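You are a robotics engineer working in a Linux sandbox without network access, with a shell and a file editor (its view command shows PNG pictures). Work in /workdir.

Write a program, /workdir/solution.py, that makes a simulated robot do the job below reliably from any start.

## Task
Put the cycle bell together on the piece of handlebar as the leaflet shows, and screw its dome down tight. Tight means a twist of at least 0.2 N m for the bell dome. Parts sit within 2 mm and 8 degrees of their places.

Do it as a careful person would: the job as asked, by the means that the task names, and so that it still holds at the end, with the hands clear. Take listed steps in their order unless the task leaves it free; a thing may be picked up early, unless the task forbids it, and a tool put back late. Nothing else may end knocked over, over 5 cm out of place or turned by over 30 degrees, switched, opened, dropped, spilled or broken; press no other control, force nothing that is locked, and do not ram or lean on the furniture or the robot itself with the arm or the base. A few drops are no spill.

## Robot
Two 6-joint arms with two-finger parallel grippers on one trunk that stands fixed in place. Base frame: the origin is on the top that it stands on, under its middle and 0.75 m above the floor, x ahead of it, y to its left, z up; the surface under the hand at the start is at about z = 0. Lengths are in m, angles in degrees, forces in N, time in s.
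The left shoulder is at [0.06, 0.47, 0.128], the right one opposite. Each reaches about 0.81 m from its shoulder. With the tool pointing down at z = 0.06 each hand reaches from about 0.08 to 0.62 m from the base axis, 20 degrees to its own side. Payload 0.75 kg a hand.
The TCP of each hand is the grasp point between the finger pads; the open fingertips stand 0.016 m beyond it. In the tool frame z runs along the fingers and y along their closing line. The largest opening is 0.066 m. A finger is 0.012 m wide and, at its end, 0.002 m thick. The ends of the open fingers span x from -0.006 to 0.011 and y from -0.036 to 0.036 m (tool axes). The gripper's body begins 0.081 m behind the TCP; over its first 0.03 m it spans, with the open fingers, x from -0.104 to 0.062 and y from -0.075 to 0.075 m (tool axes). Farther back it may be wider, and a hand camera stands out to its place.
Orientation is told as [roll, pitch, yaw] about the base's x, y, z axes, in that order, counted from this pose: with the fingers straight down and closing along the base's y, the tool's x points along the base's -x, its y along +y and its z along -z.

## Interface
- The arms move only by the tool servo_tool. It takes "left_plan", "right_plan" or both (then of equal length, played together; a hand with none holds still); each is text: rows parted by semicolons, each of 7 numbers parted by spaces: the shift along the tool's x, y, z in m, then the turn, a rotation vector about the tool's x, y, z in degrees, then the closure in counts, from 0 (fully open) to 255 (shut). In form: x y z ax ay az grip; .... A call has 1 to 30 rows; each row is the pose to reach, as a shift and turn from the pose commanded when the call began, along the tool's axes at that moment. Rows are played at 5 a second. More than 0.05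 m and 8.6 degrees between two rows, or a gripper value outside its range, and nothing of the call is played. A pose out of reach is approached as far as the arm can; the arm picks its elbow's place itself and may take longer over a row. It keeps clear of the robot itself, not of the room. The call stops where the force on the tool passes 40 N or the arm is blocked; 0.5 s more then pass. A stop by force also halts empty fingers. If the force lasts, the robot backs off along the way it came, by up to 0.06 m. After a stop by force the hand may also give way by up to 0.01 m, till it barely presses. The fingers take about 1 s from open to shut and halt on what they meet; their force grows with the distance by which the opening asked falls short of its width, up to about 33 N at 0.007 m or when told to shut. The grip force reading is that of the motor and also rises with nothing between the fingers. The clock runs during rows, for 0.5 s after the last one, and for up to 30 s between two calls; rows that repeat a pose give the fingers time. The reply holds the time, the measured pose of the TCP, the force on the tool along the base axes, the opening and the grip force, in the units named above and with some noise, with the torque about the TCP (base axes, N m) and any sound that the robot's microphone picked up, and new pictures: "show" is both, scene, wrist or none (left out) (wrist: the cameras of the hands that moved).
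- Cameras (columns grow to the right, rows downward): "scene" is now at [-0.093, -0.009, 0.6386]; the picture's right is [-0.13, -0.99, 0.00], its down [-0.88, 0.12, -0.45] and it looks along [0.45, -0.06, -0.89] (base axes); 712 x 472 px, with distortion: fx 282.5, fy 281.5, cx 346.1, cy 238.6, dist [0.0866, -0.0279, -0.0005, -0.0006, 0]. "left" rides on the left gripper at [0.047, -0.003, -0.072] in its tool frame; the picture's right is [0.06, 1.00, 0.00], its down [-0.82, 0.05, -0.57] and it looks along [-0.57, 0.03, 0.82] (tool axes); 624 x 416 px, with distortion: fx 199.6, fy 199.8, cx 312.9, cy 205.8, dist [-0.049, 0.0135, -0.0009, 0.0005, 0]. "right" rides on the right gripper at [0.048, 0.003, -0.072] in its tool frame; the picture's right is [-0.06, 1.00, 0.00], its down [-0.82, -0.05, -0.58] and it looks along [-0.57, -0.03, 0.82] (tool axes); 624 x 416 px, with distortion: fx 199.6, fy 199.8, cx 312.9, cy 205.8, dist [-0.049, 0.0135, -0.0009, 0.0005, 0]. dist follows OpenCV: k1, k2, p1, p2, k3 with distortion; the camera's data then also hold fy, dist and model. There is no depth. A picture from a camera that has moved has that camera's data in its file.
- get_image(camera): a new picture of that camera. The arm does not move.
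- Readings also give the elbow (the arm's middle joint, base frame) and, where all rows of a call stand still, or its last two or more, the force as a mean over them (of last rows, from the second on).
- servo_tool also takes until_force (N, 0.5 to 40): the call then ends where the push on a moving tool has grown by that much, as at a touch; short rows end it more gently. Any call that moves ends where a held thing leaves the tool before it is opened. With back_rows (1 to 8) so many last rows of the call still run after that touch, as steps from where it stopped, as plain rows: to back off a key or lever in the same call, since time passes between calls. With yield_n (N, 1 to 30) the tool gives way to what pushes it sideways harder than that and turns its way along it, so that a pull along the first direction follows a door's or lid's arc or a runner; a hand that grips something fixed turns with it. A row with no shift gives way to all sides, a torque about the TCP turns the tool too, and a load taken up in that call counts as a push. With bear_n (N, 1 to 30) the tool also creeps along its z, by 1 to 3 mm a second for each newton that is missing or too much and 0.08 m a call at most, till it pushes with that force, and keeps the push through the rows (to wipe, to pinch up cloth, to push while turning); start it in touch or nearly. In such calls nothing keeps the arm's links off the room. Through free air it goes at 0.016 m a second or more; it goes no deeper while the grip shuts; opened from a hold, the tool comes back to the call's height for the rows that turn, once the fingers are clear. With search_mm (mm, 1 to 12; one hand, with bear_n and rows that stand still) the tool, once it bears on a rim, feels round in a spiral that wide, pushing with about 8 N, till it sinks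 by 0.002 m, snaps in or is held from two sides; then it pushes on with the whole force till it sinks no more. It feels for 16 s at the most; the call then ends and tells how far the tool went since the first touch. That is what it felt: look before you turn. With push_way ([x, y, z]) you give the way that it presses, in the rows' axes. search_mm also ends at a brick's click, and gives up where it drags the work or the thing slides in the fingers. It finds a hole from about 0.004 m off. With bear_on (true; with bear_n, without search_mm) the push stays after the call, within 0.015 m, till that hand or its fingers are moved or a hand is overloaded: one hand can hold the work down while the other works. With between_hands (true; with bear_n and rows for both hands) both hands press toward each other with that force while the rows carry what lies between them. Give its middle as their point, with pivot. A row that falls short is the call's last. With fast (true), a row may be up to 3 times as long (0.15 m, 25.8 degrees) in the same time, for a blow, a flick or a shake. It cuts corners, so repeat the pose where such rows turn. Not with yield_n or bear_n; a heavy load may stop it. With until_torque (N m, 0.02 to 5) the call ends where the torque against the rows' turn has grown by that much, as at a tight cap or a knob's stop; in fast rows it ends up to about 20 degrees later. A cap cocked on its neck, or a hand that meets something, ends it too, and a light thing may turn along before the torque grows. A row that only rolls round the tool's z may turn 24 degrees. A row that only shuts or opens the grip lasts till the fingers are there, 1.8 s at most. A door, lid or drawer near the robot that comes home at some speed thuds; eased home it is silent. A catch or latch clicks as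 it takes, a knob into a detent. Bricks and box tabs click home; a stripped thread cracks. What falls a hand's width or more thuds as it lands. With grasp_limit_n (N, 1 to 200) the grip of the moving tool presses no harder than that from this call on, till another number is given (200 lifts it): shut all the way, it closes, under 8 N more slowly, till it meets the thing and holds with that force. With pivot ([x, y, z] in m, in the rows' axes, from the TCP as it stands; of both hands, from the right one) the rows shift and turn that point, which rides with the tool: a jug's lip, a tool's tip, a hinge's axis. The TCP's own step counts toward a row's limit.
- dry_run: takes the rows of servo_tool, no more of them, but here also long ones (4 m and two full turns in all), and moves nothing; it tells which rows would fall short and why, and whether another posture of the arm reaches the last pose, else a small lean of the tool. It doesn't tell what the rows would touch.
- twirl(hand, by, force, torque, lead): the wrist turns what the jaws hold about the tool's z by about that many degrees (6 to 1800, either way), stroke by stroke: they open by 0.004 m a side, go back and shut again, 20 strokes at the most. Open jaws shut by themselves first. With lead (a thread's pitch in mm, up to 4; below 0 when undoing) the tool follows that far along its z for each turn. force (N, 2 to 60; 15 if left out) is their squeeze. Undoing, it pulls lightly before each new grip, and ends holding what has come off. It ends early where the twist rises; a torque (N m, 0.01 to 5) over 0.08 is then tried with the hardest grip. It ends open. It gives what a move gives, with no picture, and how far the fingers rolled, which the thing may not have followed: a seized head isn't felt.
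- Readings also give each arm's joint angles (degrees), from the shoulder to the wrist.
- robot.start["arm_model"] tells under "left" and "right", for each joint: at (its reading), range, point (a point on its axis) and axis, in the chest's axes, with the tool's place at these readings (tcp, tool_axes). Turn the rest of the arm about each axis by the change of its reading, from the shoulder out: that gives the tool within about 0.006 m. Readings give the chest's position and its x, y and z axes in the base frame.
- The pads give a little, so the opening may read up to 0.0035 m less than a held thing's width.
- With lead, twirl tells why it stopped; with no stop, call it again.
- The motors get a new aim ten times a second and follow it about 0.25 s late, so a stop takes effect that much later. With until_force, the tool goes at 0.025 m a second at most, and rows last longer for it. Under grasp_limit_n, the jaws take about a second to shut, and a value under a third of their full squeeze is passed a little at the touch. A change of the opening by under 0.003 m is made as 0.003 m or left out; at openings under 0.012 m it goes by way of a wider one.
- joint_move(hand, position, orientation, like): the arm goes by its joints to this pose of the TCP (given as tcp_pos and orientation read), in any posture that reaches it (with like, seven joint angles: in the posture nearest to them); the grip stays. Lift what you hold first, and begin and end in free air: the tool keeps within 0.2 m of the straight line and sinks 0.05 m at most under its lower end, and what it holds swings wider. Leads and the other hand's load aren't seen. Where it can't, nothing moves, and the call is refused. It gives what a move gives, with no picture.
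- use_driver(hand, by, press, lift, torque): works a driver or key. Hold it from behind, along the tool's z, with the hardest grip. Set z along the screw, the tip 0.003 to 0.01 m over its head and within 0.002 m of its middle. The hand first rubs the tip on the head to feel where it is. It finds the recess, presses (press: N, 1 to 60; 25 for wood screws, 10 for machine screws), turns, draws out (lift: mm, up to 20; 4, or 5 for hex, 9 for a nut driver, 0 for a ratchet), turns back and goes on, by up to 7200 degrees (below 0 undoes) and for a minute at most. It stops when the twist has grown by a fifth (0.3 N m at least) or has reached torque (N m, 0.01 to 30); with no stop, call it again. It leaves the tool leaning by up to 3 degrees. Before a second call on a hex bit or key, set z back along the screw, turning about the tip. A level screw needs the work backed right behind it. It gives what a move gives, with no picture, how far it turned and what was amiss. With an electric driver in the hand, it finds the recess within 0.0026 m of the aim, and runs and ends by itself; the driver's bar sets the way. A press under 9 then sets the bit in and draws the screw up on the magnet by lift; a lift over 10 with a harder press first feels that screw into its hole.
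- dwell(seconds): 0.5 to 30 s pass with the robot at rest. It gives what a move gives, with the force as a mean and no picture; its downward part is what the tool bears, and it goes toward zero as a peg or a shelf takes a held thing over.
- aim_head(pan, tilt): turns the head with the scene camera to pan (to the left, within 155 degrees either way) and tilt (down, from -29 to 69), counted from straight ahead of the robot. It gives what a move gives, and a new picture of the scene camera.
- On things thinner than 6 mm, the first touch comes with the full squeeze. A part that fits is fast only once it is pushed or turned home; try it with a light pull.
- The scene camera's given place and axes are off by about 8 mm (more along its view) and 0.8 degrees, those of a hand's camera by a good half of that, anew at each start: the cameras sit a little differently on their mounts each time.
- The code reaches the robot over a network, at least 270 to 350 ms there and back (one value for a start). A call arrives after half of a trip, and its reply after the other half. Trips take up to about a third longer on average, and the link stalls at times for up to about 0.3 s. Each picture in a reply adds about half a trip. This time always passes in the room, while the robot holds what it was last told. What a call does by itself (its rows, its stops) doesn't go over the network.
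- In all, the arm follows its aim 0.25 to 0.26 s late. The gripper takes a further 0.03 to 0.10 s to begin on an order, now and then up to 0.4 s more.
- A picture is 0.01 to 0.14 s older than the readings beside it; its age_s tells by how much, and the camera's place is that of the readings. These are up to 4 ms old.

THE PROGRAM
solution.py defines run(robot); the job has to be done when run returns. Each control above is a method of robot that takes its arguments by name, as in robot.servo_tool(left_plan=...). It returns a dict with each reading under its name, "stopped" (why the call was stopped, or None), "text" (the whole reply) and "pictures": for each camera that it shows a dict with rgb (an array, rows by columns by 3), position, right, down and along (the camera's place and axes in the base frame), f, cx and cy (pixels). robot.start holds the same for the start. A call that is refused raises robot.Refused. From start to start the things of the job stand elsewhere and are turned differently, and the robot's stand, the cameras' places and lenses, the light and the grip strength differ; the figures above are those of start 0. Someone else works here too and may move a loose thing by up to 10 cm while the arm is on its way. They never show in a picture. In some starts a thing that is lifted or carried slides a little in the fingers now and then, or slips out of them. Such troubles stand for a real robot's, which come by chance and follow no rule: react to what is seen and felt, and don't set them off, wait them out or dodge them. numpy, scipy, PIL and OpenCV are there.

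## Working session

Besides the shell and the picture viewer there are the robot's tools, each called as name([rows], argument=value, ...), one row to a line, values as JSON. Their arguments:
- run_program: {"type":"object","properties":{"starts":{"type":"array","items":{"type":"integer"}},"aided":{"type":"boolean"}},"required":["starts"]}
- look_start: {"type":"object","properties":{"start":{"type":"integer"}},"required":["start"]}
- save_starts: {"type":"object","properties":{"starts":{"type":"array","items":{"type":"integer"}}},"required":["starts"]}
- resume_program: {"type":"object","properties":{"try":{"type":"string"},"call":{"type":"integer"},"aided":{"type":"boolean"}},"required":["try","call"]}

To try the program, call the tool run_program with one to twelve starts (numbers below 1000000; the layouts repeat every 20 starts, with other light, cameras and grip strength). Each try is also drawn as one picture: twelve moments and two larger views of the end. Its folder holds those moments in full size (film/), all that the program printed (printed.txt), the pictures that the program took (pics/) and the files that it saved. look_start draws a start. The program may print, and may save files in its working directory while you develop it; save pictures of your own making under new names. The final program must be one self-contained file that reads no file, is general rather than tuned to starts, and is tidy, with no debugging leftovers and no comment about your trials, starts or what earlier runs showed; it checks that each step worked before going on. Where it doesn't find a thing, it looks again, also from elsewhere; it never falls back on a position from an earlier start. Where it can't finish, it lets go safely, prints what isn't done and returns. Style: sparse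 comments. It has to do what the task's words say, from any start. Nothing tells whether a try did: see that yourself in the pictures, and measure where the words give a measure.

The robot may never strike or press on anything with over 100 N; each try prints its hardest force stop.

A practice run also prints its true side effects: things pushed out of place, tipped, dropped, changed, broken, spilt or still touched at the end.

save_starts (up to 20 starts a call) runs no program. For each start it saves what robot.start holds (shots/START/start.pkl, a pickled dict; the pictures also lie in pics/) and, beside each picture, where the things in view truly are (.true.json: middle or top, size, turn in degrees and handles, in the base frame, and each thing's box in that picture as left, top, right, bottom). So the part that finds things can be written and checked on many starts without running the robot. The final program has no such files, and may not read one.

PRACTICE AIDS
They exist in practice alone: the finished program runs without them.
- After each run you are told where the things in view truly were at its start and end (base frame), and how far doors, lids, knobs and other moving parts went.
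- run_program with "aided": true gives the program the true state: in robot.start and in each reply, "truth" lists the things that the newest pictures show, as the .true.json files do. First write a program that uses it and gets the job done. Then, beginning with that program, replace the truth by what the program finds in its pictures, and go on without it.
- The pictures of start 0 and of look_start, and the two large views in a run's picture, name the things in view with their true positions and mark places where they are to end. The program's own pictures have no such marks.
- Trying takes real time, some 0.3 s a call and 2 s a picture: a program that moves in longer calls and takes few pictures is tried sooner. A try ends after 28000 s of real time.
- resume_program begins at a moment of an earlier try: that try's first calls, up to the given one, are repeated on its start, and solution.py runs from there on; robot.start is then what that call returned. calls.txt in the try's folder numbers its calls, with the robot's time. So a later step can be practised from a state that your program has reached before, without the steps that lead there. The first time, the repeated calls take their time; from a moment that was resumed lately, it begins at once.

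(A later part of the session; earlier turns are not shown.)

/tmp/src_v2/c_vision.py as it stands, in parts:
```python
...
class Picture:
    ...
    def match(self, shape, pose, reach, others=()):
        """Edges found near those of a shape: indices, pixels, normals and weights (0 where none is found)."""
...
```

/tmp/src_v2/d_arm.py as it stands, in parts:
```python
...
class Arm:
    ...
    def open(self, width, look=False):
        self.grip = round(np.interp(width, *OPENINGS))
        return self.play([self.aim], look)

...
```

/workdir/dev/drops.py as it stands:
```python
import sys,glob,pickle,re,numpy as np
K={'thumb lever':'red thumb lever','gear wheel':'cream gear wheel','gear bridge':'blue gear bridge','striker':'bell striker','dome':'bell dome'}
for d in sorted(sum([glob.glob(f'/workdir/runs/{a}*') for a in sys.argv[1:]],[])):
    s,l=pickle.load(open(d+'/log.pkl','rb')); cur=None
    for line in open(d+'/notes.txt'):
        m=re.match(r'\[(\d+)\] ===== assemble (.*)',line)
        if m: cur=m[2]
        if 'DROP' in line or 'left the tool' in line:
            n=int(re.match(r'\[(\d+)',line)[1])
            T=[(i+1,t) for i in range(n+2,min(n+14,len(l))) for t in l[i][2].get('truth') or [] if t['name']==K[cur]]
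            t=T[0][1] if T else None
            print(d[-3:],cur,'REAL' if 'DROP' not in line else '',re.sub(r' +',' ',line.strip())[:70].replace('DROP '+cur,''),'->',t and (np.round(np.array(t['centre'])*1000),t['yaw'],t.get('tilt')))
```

run_program(starts=[206,209,214,216,222,224,225,227,230,233], aided=true)

```text
start 206: the program ran to its end; ended at 878 s after 304 calls; force stops 0; side effects: none; picture: runs/025_start206/film.png
truly, at the start (base frame, m): red thumb lever middle [0.358, -0.091, 0.008], turned -4.0 degrees; cream gear wheel middle [0.149, 0.075, 0.005], turned -156.0 degrees; blue gear bridge middle [0.358, -0.215, 0.003], turned -75.0 degrees; bell striker middle [0.087, -0.058, 0.011], turned -83.0 degrees; bell dome middle [0.347, -0.306, 0.015], turned -140.0 degrees; cracked seal middle [0.365, 0.54, 0.007], turned -90.0 degrees; scrap tray middle [0.27, 0.47, 0.013], turned -90.0 degrees; pump leaflet middle [0.538, 0.66, 0.133], turned -90.0 degrees; new seal middle [0.18, 0.55, 0.007], turned -90.0 degrees; striker rest middle [0.235, -0.28, 0.01], turned -90.0 degrees; bell leaflet middle [0.533, -0.051, 0.133], turned -87.0 degrees
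truly, at the end (base frame, m): red thumb lever middle [0.251, -0.073, 0.054], turned -91.0 degrees; bell dome middle [0.275, -0.07, 0.068], turned -122.0 degrees; scrap tray middle [0.27, 0.47, 0.013], turned -90.0 degrees; striker rest middle [0.235, -0.28, 0.01], turned -90.0 degrees; cracked seal middle [0.365, 0.54, 0.007], turned -90.0 degrees; new seal middle [0.18, 0.55, 0.007], turned -90.0 degrees; pump leaflet middle [0.538, 0.66, 0.133], turned -90.0 degrees; bell leaflet middle [0.533, -0.051, 0.133], turned -87.0 degrees
Trouble: the thumb lever has moved.
Trouble: the right hand was stopped on its way.
Trouble: the right hand was stopped on its way.
The bell is together; its dome took a twist of 0.46 N m.
calls 304 pics 131 t 878.3 cpu 134

start 209: the program ran to its end; ended at 942 s after 332 calls; force stops 0; side effects: none; picture: runs/025_start209/film.png
truly, at the start (base frame, m): red thumb lever middle [0.452, 0.127, 0.008], turned 49.0 degrees; cream gear wheel middle [0.464, -0.07, 0.005], turned -43.0 degrees; blue gear bridge middle [0.338, -0.165, 0.003], turned -62.0 degrees; bell striker middle [0.276, 0.014, 0.011], turned -61.0 degrees; bell dome middle [0.216, -0.076, 0.015], turned 40.0 degrees; striker rest middle [0.335, -0.23, 0.01], turned -90.0 degrees; bell leaflet middle [0.639, -0.02, 0.133], turned -90.0 degrees
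truly, at the end (base frame, m): red thumb lever middle [0.351, -0.023, 0.054], turned -91.0 degrees; cream gear wheel middle [0.375, -0.035, 0.051], turned 155.0 degrees; blue gear bridge middle [0.365, -0.028, 0.06], turned -34.0 degrees; bell striker middle [0.375, -0.02, 0.06], turned -97.0 degrees; bell dome middle [0.375, -0.02, 0.068], turned 67.0 degrees; striker rest middle [0.335, -0.23, 0.01], turned -90.0 degrees; scrap tray middle [0.37, 0.52, 0.013], turned -90.0 degrees; new seal middle [0.28, 0.6, 0.007], turned -90.0 degrees; cracked seal middle [0.465, 0.59, 0.007], turned -90.0 degrees
Trouble: the right hand was stopped on its way.
Trouble: the right hand was stopped on its way.
Trouble: the dome does not go onto its pin.
The bell is together; its dome took a twist of 0.56 N m.
calls 332 pics 145 t 941.4 cpu 109

start 214: the program ran to its end; ended at 963 s after 331 calls; force stops 0; side effects: none; picture: runs/025_start214/film.png
truly, at the start (base frame, m): red thumb lever middle [0.208, 0.094, 0.008], turned 70.0 degrees; cream gear wheel middle [0.259, -0.054, 0.005], turned -124.0 degrees; blue gear bridge middle [0.365, -0.125, 0.003], turned -66.0 degrees; bell striker middle [0.277, 0.08, 0.011], turned -120.0 degrees; bell dome middle [0.438, -0.051, 0.015], turned -29.0 degrees; striker rest middle [0.285, -0.28, 0.01], turned -90.0 degrees; bell leaflet middle [0.589, -0.07, 0.133], turned -90.0 degrees; scrap tray middle [0.32, 0.47, 0.013], turned -90.0 degrees
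truly, at the end (base frame, m): red thumb lever middle [0.301, -0.073, 0.054], turned -87.0 degrees; bell striker middle [0.325, -0.07, 0.06], turned 90.0 degrees; bell dome middle [0.325, -0.07, 0.068], turned -147.0 degrees; scrap tray middle [0.32, 0.47, 0.013], turned -90.0 degrees; striker rest middle [0.285, -0.28, 0.01], turned -90.0 degrees; cracked seal middle [0.415, 0.54, 0.007], turned -90.0 degrees; new seal middle [0.23, 0.55, 0.007], turned -90.0 degrees; bell leaflet middle [0.589, -0.07, 0.133], turned -90.0 degrees; pump leaflet middle [0.589, 0.66, 0.133], turned -90.0 degrees
Trouble: the gear wheel gives no good grip.
Trouble: the right hand was stopped on its way.
Trouble: the right hand was stopped on its way.
The bell is together; its dome took a twist of 0.58 N m.
calls 331 pics 135 t 962.8 cpu 137

start 216: the program ran to its end; ended at 1518 s after 462 calls; force stops 0; side effects: none; picture: runs/025_start216/film.png
truly, at the start (base frame, m): red thumb lever middle [0.506, -0.072, 0.008], turned -60.0 degrees; cream gear wheel middle [0.369, 0.156, 0.005], turned -79.0 degrees; blue gear bridge middle [0.3, -0.229, 0.003], turned -44.0 degrees; bell striker middle [0.168, -0.172, 0.011], turned 10.0 degrees; bell dome middle [0.143, -0.06, 0.015], turned 23.0 degrees; striker rest middle [0.335, -0.33, 0.01], turned -90.0 degrees; bell leaflet middle [0.649, -0.205, 0.133], turned -90.0 degrees
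truly, at the end (base frame, m): red thumb lever middle [0.351, -0.123, 0.054], turned -88.0 degrees; cream gear wheel middle [0.375, -0.135, 0.051], turned 23.0 degrees; bell dome middle [0.375, -0.12, 0.068], turned -9.0 degrees; scrap tray middle [0.37, 0.42, 0.013], turned -90.0 degrees; striker rest middle [0.335, -0.33, 0.01], turned -90.0 degrees; new seal middle [0.28, 0.5, 0.007], turned -90.0 degrees; cracked seal middle [0.465, 0.49, 0.007], turned -90.0 degrees; bell leaflet middle [0.649, -0.205, 0.133], turned -90.0 degrees; pump leaflet middle [0.639, 0.61, 0.133], turned -90.0 degrees
Trouble: the right hand was stopped on its way.
Trouble: the thumb lever is not properly in the fingers.
Trouble: the thumb lever is not where it was seen.
Trouble: the thumb lever is not where it was seen.
Trouble: the thumb lever was not found.
Trouble: the right hand was stopped on its way.
Trouble: the dome is not properly in the fingers.
Trouble: the right hand was stopped on its way.
The bell is together; its dome took a twist of 0.49 N m.
calls 462 pics 187 t 1518.1 cpu 314

start 222: the program ran to its end; ended at 762 s after 278 calls; force stops 0; side effects: none; picture: runs/025_start222/film.png
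truly, at the start (base frame, m): red thumb lever middle [0.184, 0.078, 0.008], turned 133.0 degrees; cream gear wheel middle [0.404, 0.088, 0.005], turned -111.0 degrees; blue gear bridge middle [0.253, -0.1, 0.003], turned -110.0 degrees; bell striker middle [0.344, 0.172, 0.011], turned 21.0 degrees; bell dome middle [0.331, -0.267, 0.015], turned 38.0 degrees; striker rest middle [0.285, -0.18, 0.01], turned -90.0 degrees; bell leaflet middle [0.531, 0.069, 0.133], turned -91.0 degrees
truly, at the end (base frame, m): red thumb lever middle [0.301, 0.027, 0.054], turned -90.0 degrees; bell dome middle [0.325, 0.03, 0.068], turned -61.0 degrees; scrap tray middle [0.32, 0.57, 0.013], turned -90.0 degrees; striker rest middle [0.285, -0.18, 0.01], turned -90.0 degrees; cracked seal middle [0.415, 0.64, 0.007], turned -90.0 degrees; new seal middle [0.23, 0.65, 0.007], turned -90.0 degrees; bell leaflet middle [0.531, 0.069, 0.133], turned -91.0 degrees
Trouble: the right hand was stopped on its way.
Trouble: the right hand was stopped on its way.
The bell is together; its dome took a twist of 0.48 N m.
calls 278 pics 116 t 762.1 cpu 80

start 224: the program ran to its end; ended at 1136 s after 380 calls; force stops 0; side effects: none; picture: runs/025_start224/film.png
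truly, at the start (base frame, m): red thumb lever middle [0.274, 0.089, 0.008], turned 63.0 degrees; cream gear wheel middle [0.481, -0.018, 0.005], turned 26.0 degrees; blue gear bridge middle [0.441, -0.083, 0.003], turned -78.0 degrees; bell striker middle [0.485, 0.083, 0.011], turned 27.0 degrees; bell dome middle [0.214, -0.072, 0.015], turned 37.0 degrees; striker rest middle [0.335, -0.18, 0.01], turned -90.0 degrees; bell leaflet middle [0.644, 0.005, 0.133], turned -90.0 degrees
truly, at the end (base frame, m): red thumb lever middle [0.351, 0.029, 0.054], turned -114.0 degrees; cream gear wheel middle [0.375, 0.015, 0.051], turned 48.0 degrees; blue gear bridge middle [0.365, 0.022, 0.059], turned 145.0 degrees; bell striker middle [0.375, 0.03, 0.06], turned -72.0 degrees; bell dome middle [0.209, -0.001, 0.015], turned 94.0 degrees; striker rest middle [0.335, -0.18, 0.01], turned -90.0 degrees; scrap tray middle [0.37, 0.57, 0.013], turned -90.0 degrees; new seal middle [0.28, 0.65, 0.007], turned -90.0 degrees; cracked seal middle [0.465, 0.64, 0.007], turned -90.0 degrees
Trouble: the gear wheel is not properly in the fingers.
Trouble: the right hand was stopped on its way.
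Trouble: the gear bridge does not go onto its pin.
Trouble: the left hand was stopped on its way.
Trouble: the dome is not where it was seen.
Trouble: the dome has moved.
Trouble: the dome has moved.
Trouble: the dome is not where it was seen.
Trouble: the dome is not properly in the fingers.
Trouble: the dome sits badly in the fingers.
Trouble: there is no room for the dome.
Trouble: there is no room for the dome.
Trouble: there is no room for the dome.
Trouble: there is no room for the dome.
Trouble: there is no room for the dome.
Not done: put on the dome; screw the dome tight; see that all sits straight.
calls 380 pics 180 t 1135.5 cpu 147

start 225: the program ran to its end; ended at 798 s after 284 calls; force stops 0; side effects: none; picture: runs/025_start225/film.png
truly, at the start (base frame, m): red thumb lever middle [0.407, 0.059, 0.008], turned -5.0 degrees; cream gear wheel middle [0.24, 0.069, 0.005], turned -100.0 degrees; blue gear bridge middle [0.362, -0.058, 0.003], turned -71.0 degrees; bell striker middle [0.423, -0.075, 0.011], turned -3.0 degrees; bell dome middle [0.134, 0.086, 0.015], turned -131.0 degrees; striker rest middle [0.285, -0.18, 0.01], turned -90.0 degrees; bell leaflet middle [0.566, -0.062, 0.133], turned -91.0 degrees
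truly, at the end (base frame, m): red thumb lever middle [0.301, 0.027, 0.054], turned -89.0 degrees; bell dome middle [0.325, 0.03, 0.068], turned -129.0 degrees; scrap tray middle [0.32, 0.57, 0.013], turned -90.0 degrees; striker rest middle [0.285, -0.18, 0.01], turned -90.0 degrees; cracked seal middle [0.415, 0.64, 0.007], turned -90.0 degrees; new seal middle [0.23, 0.65, 0.007], turned -90.0 degrees; bell leaflet middle [0.566, -0.062, 0.133], turned -91.0 degrees
Trouble: the left hand was stopped on its way.
Trouble: the right hand was stopped on its way.
The bell is together; its dome took a twist of 0.53 N m.
calls 284 pics 114 t 797.6 cpu 106

start 227: the program ran to its end; ended at 869 s after 311 calls; force stops 0; side effects: none; picture: runs/025_start227/film.png
truly, at the start (base frame, m): red thumb lever middle [0.449, 0.249, 0.008], turned -163.0 degrees; cream gear wheel middle [0.256, 0.14, 0.005], turned 74.0 degrees; blue gear bridge middle [0.462, -0.124, 0.003], turned -80.0 degrees; bell striker middle [0.391, -0.257, 0.011], turned -129.0 degrees; bell dome middle [0.276, -0.029, 0.015], turned -173.0 degrees; striker rest middle [0.335, -0.18, 0.01], turned -90.0 degrees; bell leaflet middle [0.629, -0.027, 0.133], turned -93.0 degrees
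truly, at the end (base frame, m): red thumb lever middle [0.351, 0.027, 0.054], turned -89.0 degrees; bell dome middle [0.375, 0.03, 0.068], turned -177.0 degrees; striker rest middle [0.335, -0.18, 0.01], turned -90.0 degrees; scrap tray middle [0.37, 0.57, 0.013], turned -90.0 degrees; new seal middle [0.28, 0.65, 0.007], turned -90.0 degrees; cracked seal middle [0.465, 0.64, 0.007], turned -90.0 degrees
Trouble: the right hand was stopped on its way.
Trouble: the gear bridge is not where it was seen.
Trouble: the left hand was stopped on its way.
The bell is together; its dome took a twist of 0.51 N m.
calls 311 pics 127 t 868.9 cpu 93

start 230: the program ran to its end; ended at 831 s after 271 calls; force stops 0; side effects: none; picture: runs/025_start230/film.png
truly, at the start (base frame, m): red thumb lever middle [0.188, -0.147, 0.008], turned 41.0 degrees; cream gear wheel middle [0.275, 0.183, 0.005], turned -119.0 degrees; blue gear bridge middle [0.242, -0.107, 0.003], turned -71.0 degrees; bell striker middle [0.284, -0.038, 0.011], turned 38.0 degrees; bell dome middle [0.015, -0.151, 0.015], turned 100.0 degrees; bell leaflet middle [0.449, -0.011, 0.133], turned -90.0 degrees; striker rest middle [0.185, -0.23, 0.01], turned -90.0 degrees
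truly, at the end (base frame, m): red thumb lever middle [0.201, -0.023, 0.054], turned -88.0 degrees; bell dome middle [0.225, -0.02, 0.068], turned 75.0 degrees; scrap tray middle [0.22, 0.52, 0.013], turned -90.0 degrees; striker rest middle [0.185, -0.23, 0.01], turned -90.0 degrees; cracked seal middle [0.315, 0.59, 0.007], turned -90.0 degrees; new seal middle [0.13, 0.6, 0.007], turned -90.0 degrees; pump leaflet middle [0.488, 0.71, 0.133], turned -90.0 degrees; bell leaflet middle [0.449, -0.011, 0.133], turned -90.0 degrees
Trouble: the left hand was stopped on its way.
Trouble: the right hand was stopped on its way.
Trouble: the striker is not where it was seen.
The bell is together; its dome took a twist of 0.68 N m.
calls 271 pics 108 t 831.0 cpu 143

start 233: the program ran to its end; ended at 1448 s after 397 calls; force stops 0; side effects: none; picture: runs/025_start233/film.png
truly, at the start (base frame, m): red thumb lever middle [0.159, 0.106, 0.008], turned 138.0 degrees; cream gear wheel middle [0.444, -0.174, 0.005], turned 77.0 degrees; blue gear bridge middle [0.389, 0.031, 0.003], turned -108.0 degrees; bell striker middle [0.417, 0.166, 0.011], turned -159.0 degrees; bell dome middle [0.255, -0.043, 0.015], turned 49.0 degrees; striker rest middle [0.285, -0.18, 0.01], turned -90.0 degrees; bell leaflet middle [0.591, 0.036, 0.133], turned -88.0 degrees
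truly, at the end (base frame, m): red thumb lever middle [0.301, 0.027, 0.054], turned -90.0 degrees; cream gear wheel middle [0.325, 0.016, 0.051], turned -92.0 degrees; blue gear bridge middle [0.315, 0.022, 0.06], turned -34.0 degrees; bell striker middle [0.417, 0.166, 0.011], turned -159.0 degrees; bell dome middle [0.255, -0.043, 0.015], turned 49.0 degrees; scrap tray middle [0.32, 0.57, 0.013], turned -90.0 degrees; striker rest middle [0.285, -0.18, 0.01], turned -90.0 degrees; bell leaflet middle [0.591, 0.036, 0.133], turned -88.0 degrees
Trouble: the left hand was stopped on its way.
Trouble: the left hand was stopped on its way.
Trouble: the gear bridge is not properly in the fingers.
Trouble: the gear bridge is not seated.
Trouble: the gear bridge is not where it was seen.
Trouble: the gear bridge is not where it was seen.
Trouble: the gear bridge is not where it was seen.
Trouble: the gear bridge is not where it was seen.
Trouble: the gear bridge is not where it was seen.
Trouble: the gear bridge is not where it was seen.
Trouble: the gear bridge is not where it was seen.
Not done: put on the gear bridge; put on the striker; put on the dome; screw the dome tight; see that all sits straight.
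calls 397 pics 152 t 1447.6 cpu 389
```

```bash
cd /workdir && python3 dev/drops.py 025; python3 dev/check.py 025 | cut -c1-250
```

```text
206 thumb lever  [34]  [310.11 -21.87 104.18] stand [271.71 -65.61] -> (array([317.,  58.,  22.]), 6.0, 90)
206 gear bridge  [149]  [281.73 -96.66 100.74] stand [271.71 -65.61] -> (array([ 408., -141.,    3.]), 7.0, 180)
209 gear wheel  [63]  [388.01 -30.64 97.61] stand [378.26 -13.04] -> (array([386., -24.,  52.]), 77.0, 37)
209 dome  [169]  [360.46 -14.86 106.59] stand [378.26 -13.04] -> (array([359., -34.,  65.]), 26.0, 40)
214 gear bridge  [120]  [ 328.31 -114.26 118.51] stand [322.4 -70.48] -> (array([371., -87.,   3.]), 153.0, 180)
214 striker  [192]  [276.03 68.27 57.51] stand [322.4 -70.48] -> (array([275.,  68.,  11.]), -119.0, 0)
216 thumb lever  [24]  [434.48 -83.73 103.61] stand [ 374.95 -120.74] -> (array([539., -71.,   7.]), -43.0, 90)
216 gear bridge  [272]  [ 339.24 -171.75 102.76] stand [ 374.95 -120.74 -> (array([ 338., -195.,    3.]), 83.0, 180)
216 dome REAL [347] STOPPED stopped in row 6 (right hand): the held thing left the t -> (array([145., -59.,  15.]), 26.0, 0)
216 dome REAL [368] STOPPED stopped in row 7 (right hand): the held thing left the t -> (array([121., -52.,  15.]), 25.0, 0)
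222 gear bridge  [109]  [ 257.08 -109.56 43.7 ] stand [331.46 19.8 ] -> (array([254., -88.,   3.]), -175.0, 0)
222 dome  [178]  [ 332.01 -278.32 34.27] stand [331.46 19.8 ] -> (array([ 327., -268.,   15.]), 37.0, 0)
224 gear bridge  [109]  [438.08 -83.9 71.66] stand [377.02 32.99] -> (array([442., -64.,   3.]), -102.0, 0)
224 dome  [260]  [331.34 -3.41 96.65] stand [377.02 32.99] -> (array([299., -83.,  15.]), -124.0, 180)
225 thumb lever  [24]  [374.33 45.26 102.28] stand [319.03 20.37] -> (array([444., 119.,   8.]), -54.0, 0)
225 gear bridge  [114]  [207.16 -11.23 72.61] stand [319.03 20.37] -> (array([212.,   1.,   3.]), -143.0, 0)
227 gear bridge  [84]  [369.08 17.19 94.59] stand [377.12 27.69] -> (array([308.,  29.,   3.]), 145.0, 180)
227 dome  [197]  [274.07 -26.35 99.73] stand [377.12 27.69] -> (array([282., -45.,  15.]), -170.0, 0)
230 gear wheel  [58]  [275.84 186.46 71.68] stand [226.37 -17.91] -> (array([274., 184.,   5.]), -104.0, 0)
230 gear bridge  [107]  [222.28 -45.01 96.41] stand [226.37 -17.91] -> (array([110., -96.,   3.]), -151.0, 180)
233 thumb lever  [25]  [282.12 43.27 103.8 ] stand [326.46 38.08] -> (array([282., -13.,  10.]), -98.0, 8)
233 gear bridge  [113]  [388.11 41.57 98.97] stand [326.46 38.08] -> (array([389.,  28.,   3.]), 155.0, 0)
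025_start206 |lev 0.0 -1 t3 @101 |gea 0.0 +0 t1 @131 |bri 0.9 +0 t178 @-1 |str 0.0 +0 t0 @208 |dom 0.0 +0 t0 @236 F16 [0.51] NOT IN:1 RELAY:1 TROUBLE:3 examined:3
025_start209 |lev 0.0 -1 t3 @34/258 |gea 0.0 +0 t0 @97/259 |bri 0.9 +0 t2 @118/259 |str 0.0 -7 t0 @150 |dom 0.0 +0 t0 @245 F16 [0.61] NOT IN:4 SLID:4 STRAIGHTEN:1 TROUBLE:3 examined:3
025_start214 |lev 0.0 +3 t3 @38 |gea 0.0 +0 t0 @100 |bri 0.9 +0 t178 @-1 |str 0.0 +0 t0 @237 |dom 0.0 +0 t0 @263 F17 [0.63] NOT IN:1 RELAY:1 TROUBLE:3 examined:3
025_start216 |lev 0.0 +2 t3 @220 |gea 0.0 +0 t0 @254 |bri 0.9 +0 t178 @-1 |str 0.0 +0 t0 @330 |dom 0.0 +0 t0 @395 F16 [0.54] NOT IN:2 SLID:2 RELAY:4 TROUBLE:8 STOPPED:3 examined:9 REPLY:2
025_start222 |lev 0.0 +0 t3 @34 |gea 1.0 +0 t0 @77 |bri 0.9 +0 t2 @134 |str 0.0 +1 t0 @159 |dom 0.0 +0 t0 @202 F14 [0.58] NOT IN:1 STRAIGHTEN:1 TROUBLE:2 examined:2
025_start224 |lev 169.2 -24 t1 @-1 |gea 168.9 +0 t0 @-1 |bri 168.5 +0 t0 @-1 |str 168.9 +18 t0 @-1 |dom 53.0 +0 t180 @-1 F16 [] NOT IN:4 SLID:6 RELAY:1 TROUBLE:15 examined:9
025_start225 |lev 0.0 +1 t3 @59 |gea 0.0 +0 t0 @87 |bri 0.9 +0 t2 @142 |str 0.0 -1 t0 @168 |dom 0.0 +0 t0 @216 F13 [0.6] STRAIGHTEN:1 RELAY:2 TROUBLE:2 examined:2 REPLY:1
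025_start227 |lev 0.0 +1 t3 @33 |gea 0.0 +0 t1 @57 |bri 0.9 +0 t178 @-1 |str 0.0 +0 t0 @169 |dom 0.0 +0 t0 @237 F16 [0.56] NOT IN:1 RELAY:1 TROUBLE:3 examined:3
025_start230 |lev 0.0 +2 t2 @30 |gea 0.0 +0 t0 @87 |bri 0.9 +0 t179 @-1 |str 0.0 +0 t0 @175 |dom 0.0 +0 t0 @203 F16 [0.73] SLID:1 TROUBLE:3 examined:3
025_start233 |lev 101.1 +0 t3 @-1 |gea 101.9 +0 t1 @-1 |bri 101.2 +0 t2 @-1 |str 268.9 -69 t0 @-1 |dom 53.0 +0 t0 @-1 F12 [] SLID:1 STRAIGHTEN:1 RELAY:1 TROUBLE:11 examined:6 REPLY:1
```

```bash
cd /workdir && awk '/assemble dome/{p=1} p' runs/025_start216/notes.txt | grep -v "striker rest\|  sight\|sees\|refit" | sed 's/  */ /g' | cut -c1-150 | head -42; grep -n "examined\|DROP" runs/025_start{206,230,222,225}/notes.txt | sed 's/  */ /g' | cut -c1-130
```

```text
[335] ===== assemble dome
[337] plan right final 0.02 (0, 0, 7.5, 0, 58.6, 3.5, 0, False, 0) lean 0 open 65.60 costs 0.01 0.01 [ 374.95 -120.74]
[340] plan right final 0.02 (0, 0, 7.5, 0, 58.6, 3.5, 0, False, 0) lean 0 open 65.60 costs 0.01 0.01 [ 374.95 -120.74]
[344] at [ 1.07 0.51 -0.54] [-0.6, 1.2, 1.4]
[346] held [-0.37 -0.02 -0.18 0.44 0.35 -0.4 ] 0.82 loose [-0.36 -0.02 -0.24 0.56 0.65 -1.58] 0.85
[346] width 56.70 29.50 miss [-0.17 -0.02 -0.73]
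[347] STOPPED stopped in row 6 (right hand): the held thing left the tool; the commanded pose is now the measured one
[347] TROUBLE the dome is not properly in the fingers
[350] ===== assemble dome
[356] first look 0.72 [144.25 -60.04 -3.07] 0.37 3.03 -4.62
[359] examined 2 0.70 [143.7 -58.66 -0.35] -2.84 0.31 -0.51
[359] plan right final 1.01 (0, 0, 7.5, 0, 58.6, 3.5, 0, False, 0) lean 12 open 65.60 costs 0.50 0.51 [ 374.95 -120.74]
[364] at [ 0.33 0.26 -0.7 ] [-0.7, 0.6, 1.7]
[366] held [-0.21 -0. -0.2 0.04 0.52 0.56] 0.82 loose [-0.19 -0.01 -0.23 0.02 0.82 2.2 ] 0.84
[366] width 58.30 29.40 miss [-0.3 -0. -1.13]
[367] held [-0.06 -0.11 0.63 0.06 0.24 0.27] 0.60 loose [-0.08 -0.1 0.79 0.31 -0.02 4.2 ] 0.68
[368] STOPPED stopped in row 7 (right hand): the held thing left the tool; the commanded pose is now the measured one
[368] TROUBLE the right hand was stopped on its way
[371] ===== assemble dome
[377] first look 0.67 [119.88 -52.6 -1.19] 0.91 0.10 -1.24
[381] examined 2 0.66 [119.57 -52.67 -2.22] -2.64 0.42 -2.44
[381] plan right final 1.04 (0, 0, 7.5, 0, 58.6, 3.5, 0, False, 0) lean -12 open 65.60 costs 0.53 0.51 [ 374.95 -120.74]
[387] at [0.43 1.31 0.4 ] [-0.9, 1.0, 1.9]
[388] at [-0.56 -0.29 -0.92] [0.1, 2.4, -1.8]
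[390] held [ 0.16 0. -0.11 0.17 0.7 -0.51] 0.81 loose [ 0.18 0.01 -0.23 0.14 1.62 -2.9 ] 0.82
[390] width 58.30 29.80 miss [ 0.27 0. -0.87]
[391] held [-0.02 0. -0.05 0.06 -0.08 -0.19] 0.79 loose [-0.01 -0. -0.08 0.09 0.12 -0.94] 0.79
[393] held [ 0.17 -0.06 0.36 0.1 0.06 -0.28] 0.87 loose [ 0.18 0. 0.37 0.3 -0.09 -2.35] 0.90
[393] offset [-0.66 1.04 32.76] [ 0.55 0.25 -0.21] over entry 26.76 [0.8, 0.7, 1.1]
[394] held [ 0.2 -0.06 0.36 0.25 -0.01 -0.77] 0.81 loose [ 0.2 -0.01 0.42 0.69 -0.26 -2.61] 0.84
[394] offset [-0.25 0.23 11.65] [0.03 0.34 0.42] over entry 5.65 [0.2, 0.2, 2.0]
[396] held [ 0.24 -0.08 0.7 0.2 0.34 -0.71] 0.77 loose [ 0.23 -0.04 0.73 0.32 0.34 -2.85] 0.79
[396] offset [-0.36 -0.61 1.11] [-0.1 0.12 0.3 ] over entry -4.89 [-3.5, -3.4, 14.6]
[401] RESULT dome [-0.63 -0.06 1.14] [ 0.41 0.58 -0.16] 0.83 120.00
[401] RESULT thumb lever [-0.18 0.09 -0.02] [0.04 0. 1.19] 0.59 62.55
[401] ===== screw
[406] at [ 0.26 0.57 -0.74] [0.8, 1.2, 1.3]
[411] stroke 298.73 57.20 17.40 tip [ 0.02 0.13 59.74] 0.04
[419] at [-0.6 1. -1.8] [-0.5, -1.5, 1.1]
[424] stroke 597.99 58.30 17.30 tip [-0.05 -0.4 57.81] 0.08
[432] at [-0.24 1.09 -0.63] [0.7, 0.4, 2.0]
[437] stroke 897.21 57.20 17.10 tip [-0.04 1.06 58.51] 0.04
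runs/025_start206/notes.txt:33:[34] DROP thumb lever [310.11 -21.87 104.18] stand [271.71 -65.61]
runs/025_start206/notes.txt:47:[55] examined 2 0.59 [311.78 68.68 27.69] 86.15 89.63 0.53
runs/025_start206/notes.txt:60:[81] examined 2 0.75 [ 121.16 -113.04 -0.18] -151.23 0.52 -0.25
runs/025_start206/notes.txt:154:[149] DROP gear bridge [281.73 -96.66 100.74] stand [271.71 -65.61]
runs/025_start206/notes.txt:163:[162] examined 2 0.91 [ 404.2 -136.63 -0.71] -173.40 0.12 -0.72
runs/025_start230/notes.txt:60:[58] DROP gear wheel [275.84 186.46 71.68] stand [226.37 -17.91]
runs/025_start230/notes.txt:68:[70] examined 2 0.93 [276.73 186.36 0.25] 0.69 0.19 0.23
runs/025_start230/notes.txt:112:[107] DROP gear bridge [222.28 -45.01 96.41] stand [226.37 -17.91]
runs/025_start230/notes.txt:121:[121] examined 2 0.95 [111.75 -94.44 -1.51] 31.11 12.14 -2.65
runs/025_start230/notes.txt:166:[161] examined 2 0.55 [286.12 -34.91 -0.47] 40.30 0.25 -0.49
runs/025_start222/notes.txt:140:[109] DROP gear bridge [ 257.08 -109.56 43.7 ] stand [331.46 19.8 ]
runs/025_start222/notes.txt:150:[120] examined 2 0.94 [260.01 -95.68 -1.09] 3.93 11.07 -1.92
runs/025_start222/notes.txt:225:[178] DROP dome [ 332.01 -278.32 34.27] stand [331.46 19.8 ]
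runs/025_start222/notes.txt:233:[189] examined 2 0.79 [ 332.6 -278.57 0.47] -5.29 0.32 0.31
runs/025_start225/notes.txt:28:[24] DROP thumb lever [374.33 45.26 102.28] stand [319.03 20.37]
runs/025_start225/notes.txt:41:[39] examined 2 0.69 [437.99 115.45 0.82] 32.43 0.56 0.78
runs/025_start225/notes.txt:144:[114] DROP gear bridge [207.16 -11.23 72.61] stand [319.03 20.37]
runs/025_start225/notes.txt:153:[128] examined 2 0.94 [206.35 -11.51 -1.02] 39.33 0.91 -1.08
```

```bash
cd /workdir && awk '/DROP gear bridge/{p=1} p' runs/025_start233/notes.txt | grep -v "striker\|  sight\|sees dome\|refit" | sed 's/  */ /g' | cut -c1-150 | head -56
```

```text
[113] DROP gear bridge [388.11 41.57 98.97] stand [326.46 38.08]
[114] REPLY heard thud
[115] TROUBLE the left hand was stopped on its way
[118] ===== assemble gear bridge
[122] sees gear bridge 0.89 [387.02 35.88 0. ] 161.71 0.00 moved inf
[125] sees gear bridge 0.54 [390.32 37.26 -0.01] 155.38 0.00 moved 3.58
[125] first look 0.88 [390.35 37.24 -0.13] 155.35 0.06 -0.13
[129] examined 2 0.34 [372.39 51.91 6.23] -89.81 90.10 2.20
[129] plan left RELAY to tilt 90 24.14 (0, 0, 3.15, 90, 31, 2.6, 0, False, 0) lean -84 open 45 costs 0.35 0.29 [123.42 -32.27]
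[133] at [ 0.86 -1.15 0.8 ] [0.7, -0.8, 1.4]
[134] at [-1.24 0.12 -4.25] [2.4, -1.8, 0.9]
[135] at [-0.84 0.42 -2.04] [-0.1, 0.0, -0.7]
[137] TROUBLE the gear bridge is not properly in the fingers
[140] ===== assemble gear bridge
[143] sees gear bridge 0.85 [434.1 -45.64 -0. ] 164.50 0.00 moved 115.43
[146] sees gear bridge 0.58 [436.92 -48.47 -0.02] 163.68 0.00 moved 4.00
[146] first look 0.87 [436.98 -48.42 -0.23] 163.73 0.09 -0.24
[149] examined 2 0.82 [437.08 -49.26 -0.8 ] 164.22 0.28 -0.85
[149] plan right final 5.31 (0, 0, 3.15, 90, 31, 2.6, 0, False, 0) lean 0 open 45 costs 1.80 3.51 [317.02 29.51]
[154] at [-0.69 -0.28 -0.84] [-1.4, -1.2, 6.0]
[156] held [ 0.17 -0.12 -0.32 0.02 1.06 -0.06] 0.91 loose [ 0.12 -0.11 -0.27 0.02 2.09 -0.1 ] 0.91
[156] width 29.70 32.60 miss [ 0.15 -0.12 0.71]
[157] held [-0.09 -0.02 0.16 -0.01 -0.13 -0.14] 0.86 loose [-0.28 -0.02 0.49 -0.05 0.04 -0.18] 0.85
[159] held [-0.21 0.07 0.22 0.02 -0.54 0. ] 0.85 loose [-0.45 0.07 0.7 0.08 -1.82 0.04] 0.86
[159] offset [ 0.36 0.32 33.7 ] [ 0.13 -0.51 -0.47] over entry 26.90 [5.6, 8.1, 1.5]
[160] held [-0.15 -0.01 0.21 0.02 -0.54 0.21] 0.85 loose [-0.35 -0. 0.57 0.07 -1.81 0.21] 0.84
[160] offset [-0.47 0.66 19.32] [ 0.61 -0.22 -0.14] over entry 12.52 [4.2, 6.9, 0.7]
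[161] held [-0.17 0.05 0.34 -0. -0.21 0.04] 0.82 loose [-0.64 0.02 1.15 -0.02 -0.14 0.03] 0.82
[161] offset [-0.83 0.66 12.47] [-0.42 0.02 0.57] over entry 5.67 [-4.0, -5.8, -0.7]
[162] held [-0.1 0.02 0.28 0.02 -0.11 -0.25] 0.88 loose [-0.73 -0.06 1.35 0.04 0.72 -0.32] 0.88
[162] offset [ 0.81 -1.22 11.11] [-0.24 -0.18 0.31] over entry 4.31 [-0.3, 0.8, -2.3]
[163] held [-0.1 0.05 0.24 0.02 0.15 -0.3 ] 0.86 loose [-0.59 0.02 1.04 0.07 1.6 -0.28] 0.86
[163] offset [ 0.74 -0.68 8.87] [-0.27 -0.1 -0.27] over entry 2.07 [0.5, 0.5, -0.7]
[164] held [-0.08 -0.01 0.24 0.04 0.19 -0.27] 0.84 loose [-0.61 -0.03 1.12 0.2 1.88 -0.25] 0.85
[164] offset [0.12 0.45 8.33] [-0.08 -0.09 -0.01] over entry 1.53 [5.6, 9.1, 1.9]
[165] held [-0.02 -0. 0.19 0.04 0.08 -0.13] 0.87 loose [-0.53 -0.05 1.04 0.19 1.18 -0.15] 0.84
[165] offset [-0.09 0.34 5.74] [ 0.35 -0.04 0.1 ] over entry -1.06 [4.3, 6.5, 1.6]
[166] held [-0.06 -0.03 0.25 0.01 -0.28 -0.43] 0.55 loose [ 0.05 0.07 0.31 0.02 -4.14 -0.51] 0.56
[166] offset [-0.25 -0.14 -0.65] [0.53 0.28 0.16] over entry -7.45 [-3.8, -7.5, 1.5]
[171] RESULT gear bridge [-0.33 0.04 2.65] [ 1.03 -0.08 1.86] 0.54 128.74
[171] RESULT thumb lever [-0.23 0.07 -0.06] [ 0.05 -0.04 3.06] 0.70 90.44
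[173] RESULT gear bridge [ 0.17 0.21 -0.62] [-0.04 -0.12 -0.42] 0.52 101.87
[173] RESULT thumb lever [-0.18 0.03 0.04] [ 0.01 -0.06 5.06] 0.56 105.31
[173] STRAIGHTEN thumb lever 5.06 0.73 (Grip(x=-24.45, y=0, z=8, yaw=0, width=16.2, bite=3, cost=0.5, handle=True, roll=0), 0)
[179] at [-0.79 -0.07 1.05] [1.3, -1.7, 2.0]
[180] at [-0.99 0.15 -0.5 ] [1.1, -1.1, 1.1]
[184] at [-1.16 0.37 -3.86] [2.3, -5.9, -0.1]
[185] at [-0.56 0.86 -2.22] [0.4, -0.5, -2.2]
[186] at [ 1.03 -0.46 -0.9 ] [3.3, -3.5, -1.4]
[187] at [-0.27 -0.56 -0.44] [2.0, -4.1, -0.4]
[193] RESULT gear bridge [-0.2 0.13 2.58] [-0.59 0.15 -0.98] 0.57 128.74
[193] RESULT thumb lever [-0.08 0.02 0.03] [ 0.01 0.01 -1.38] 0.56 97.31
[193] TROUBLE the gear bridge is not seated
[195] ===== assemble gear bridge
[198] sees gear bridge 0.48 [323.38 32.54 52. ] 145.28 90.00 moved inf
[201] first look 0.82 [320.18 28.67 52.02] 146.92 90.00 48.02
```

```bash
cd /workdir && cat > /tmp/z.py <<'E'
import glob,re,numpy as np
np.set_printoptions(precision=1,suppress=True,linewidth=200)
D={}
for f in sorted(glob.glob('/workdir/runs/02[1345]_*/notes.txt')):
    for line in open(f):
        m=re.match(r'\[(\d+)\] ===== (\w+) ?(.*)',line)
        if m: cur=m[3].strip(); st=m[2]
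        m=re.match(r'\[(\d+)\]\s+RESULT (.*?) \[(.*?)\] \[(.*?)\] (\S+) (\S+)',line)
        if m and m[2]==cur:
            v=np.array((m[3]+' '+m[4]+' '+m[5]+' '+m[6]).split(),float); D.setdefault((st,cur),[]).append((v,f[14:26],m[1]))
for k,L in D.items():
    A=np.array([v for v,_,_ in L]); print(k,len(A),'z',np.percentile(A[:,2],[0,10,50,90,100]),'tilt',np.percentile(np.hypot(A[:,3],A[:,4]),[50,90,100]),'q',np.percentile(A[:,6],[0,10,50]).round(2)*100)
    for v,f,n in L:
        if v[2]>2.2 or v[6]<.35: print('    ',f,n,v)
E
python3 /tmp/z.py
```

```text
('assemble', 'thumb lever') 54 z [-0.3 -0.   1.1  2.7  3.9] tilt [3.1 6.1 7.2] q [55. 62. 67.]
     021_start140 62 [ -0.7  -0.2   3.9   1.1  -0.9   3.8   0.7 186.1]
     021_start141 61 [ -0.6  -0.9   2.8   0.8  -1.    3.    0.7 182.1]
     021_start142 36 [ -0.5   0.    2.3   0.9  -2.7   1.6   0.6 173.2]
     021_start144 35 [ -0.3   0.1   2.6   1.1  -1.4 -15.2   0.7 176.2]
     021_start144 51 [ -0.2   0.9   2.4  -1.2  -2.3  -0.3   0.6 186.1]
     021_start148 37 [ -0.6   0.3   3.1   0.2  -1.1   1.5   0.7 170.2]
     021_start154 34 [ -0.4   0.2   2.2   1.6  -1.7   8.5   0.7 176.2]
     021_start154 48 [ -0.   -0.5   2.5   1.1  -2.2  -1.    0.7 182.1]
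     021_start154 51 [ -0.1   0.8   2.2  -1.3  -2.1  -2.6   0.7 184.1]
     021_start156 39 [ -0.2   0.2   3.3  -0.1  -1.9  -0.4   0.7 170.2]
     021_start156 41 [  0.1  -0.4   3.    0.6  -1.8   0.5   0.7 178.9]
     021_start156 44 [ -0.    0.6   2.7  -0.9  -2.2  -1.3   0.6 185.1]
     021_start156 72 [ -0.4   0.2   2.6   1.   -1.9   1.8   0.7 170.2]
     023_start162 36 [ -0.4   0.1   2.3   0.6  -4.1   2.6   0.7 174.2]
     023_start178 35 [ -0.3   0.3   2.7   0.9  -1.8   1.1   0.7 174.2]
     025_start216 226 [ -0.3   0.3   2.4   1.5  -3.    2.    0.7 185.1]
     025_start233 66 [ -0.4   0.1   2.7   0.7  -1.9   3.6   0.7 173.2]
('assemble', 'gear wheel') 40 z [-1.1 -1.1 -0.7  0.3  1.1] tilt [0.8 1.1 1.4] q [59. 74. 82.]
('assemble', 'gear bridge') 72 z [-1.3 -0.9  2.4  3.3  3.9] tilt [1.3 2.2 2.8] q [39. 48. 59.]
     021_start140 120 [ -0.2  -0.    2.9   1.8  -0.6   0.8   0.7 128.7]
     021_start141 144 [ -0.3   0.1   3.4  -1.7   0.8   1.6   0.6 128.7]
     021_start142 93 [ -0.3  -0.1   2.5   1.1  -0.1   2.6   0.5 128.7]
     021_start144 121 [ -0.2   0.2   2.8   1.1  -0.2   2.5   0.4 128.7]
     021_start145 109 [ -0.1   0.3   3.    2.2  -0.8   0.5   0.6 128.7]
     021_start148 122 [ -0.2   0.    2.5   2.    0.1   0.8   0.5 128.7]
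     021_start148 124 [  0.1  -0.    2.9  -0.6  -0.1   1.7   0.4 128.7]
     021_start148 127 [ -0.4   0.3   2.4  -0.6  -0.3  -1.4   0.5 128.7]
     021_start151 113 [ -0.3   0.1   3.1  -2.1   0.5   1.7   0.5 128.7]
     021_start154 108 [  0.1   0.3   2.4  -1.7   0.1   0.5   0.7 128.7]
     021_start156 128 [ -0.2   0.2   3.1   2.1  -0.8   1.4   0.6 128.7]
     021_start159 91 [ -0.1   0.2   3.2   2.2  -0.4   1.    0.6 128.7]
     023_start160 120 [ -0.3  -0.1   2.5   1.7  -0.2   1.    0.6 128.7]
     023_start164 99 [ -0.1   0.    2.7   1.4  -0.1   2.2   0.5 128.7]
     023_start165 139 [ -0.2   0.5   3.3   1.6  -0.9   0.8   0.6 128.7]
     023_start165 141 [  0.4   0.    2.5  -0.    0.2   5.1   0.5 128.7]
     023_start167 96 [ -0.4  -0.2   2.9   1.4  -0.8   2.3   0.5 128.7]
     023_start172 92 [ -0.4  -0.    2.8   2.7  -0.8   0.8   0.6 128.7]
     023_start173 98 [ -0.1  -0.3   3.   -2.    0.4   1.2   0.5 128.7]
     023_start175 112 [ -0.1   0.5   3.1   1.7  -0.2   1.    0.6 128.7]
     023_start175 114 [  0.6   0.1   2.4   0.3   0.2   3.9   0.5 128.7]
     023_start177 102 [ -0.3  -0.1   3.    2.1  -1.    0.6   0.7 128.7]
     023_start178 88 [ -0.2  -0.1   3.4   1.9  -0.5   0.5   0.7 128.7]
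     023_start179 99 [ -0.2   0.1   2.9   2.2  -0.5   1.4   0.6 128.7]
     024_start200 132 [ -0.1   0.    2.8   2.4  -0.7   0.1   0.6 128.7]
     024_start203 113 [ -0.1   0.    2.7  -2.    0.3   0.9   0.6 128.7]
     024_start208 169 [ -0.1   0.1   3.9  -2.    0.6   1.6   0.6 128.7]
     024_start211 174 [ -0.2   0.2   3.7  -1.2   0.7   1.4   0.5 128.7]
     024_start218 126 [ -0.1   0.2   3.3   2.2  -0.5   0.6   0.6 128.7]
     025_start206 187 [ -0.1   0.    3.3  -1.6   0.5   0.5   0.6 128.7]
     025_start209 124 [  0.1   0.3   3.2   1.9  -0.6   0.5   0.6 128.7]
     025_start214 173 [ -0.    0.3   3.4   2.   -0.5   0.2   0.6 128.7]
     025_start216 309 [ -0.2   0.3   3.6  -1.9   0.8   0.4   0.6 128.7]
     025_start222 139 [ -0.5   0.1   3.2   1.   -0.9   1.9   0.6 128.7]
     025_start224 214 [ -0.2   0.    2.9  -1.7   0.7   1.4   0.5 128.7]
     025_start225 147 [  0.    0.3   2.8   1.5  -0.4   0.3   0.7 128.7]
     025_start227 146 [ -0.3  -0.1   2.3  -2.1   0.2   1.1   0.7 128.7]
     025_start230 140 [ -0.4  -0.1   2.9   1.7  -0.8   1.    0.6 128.7]
     025_start233 171 [ -0.3   0.    2.6   1.   -0.1   1.9   0.5 128.7]
     025_start233 193 [ -0.2   0.1   2.6  -0.6   0.1  -1.    0.6 128.7]
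('assemble', 'striker') 38 z [-1.2 -0.9 -0.7 -0.3  0.1] tilt [0.3 0.5 0.8] q [36. 40. 43.]
('assemble', 'dome') 36 z [0.8 1.  1.2 1.5 1.7] tilt [0.3 0.7 0.7] q [69. 72. 81.]
('verify', 'dome') 35 z [-1.4 -1.3 -1.1 -0.9 -0.8] tilt [0.4 0.7 0.8] q [73. 78. 87.]
```

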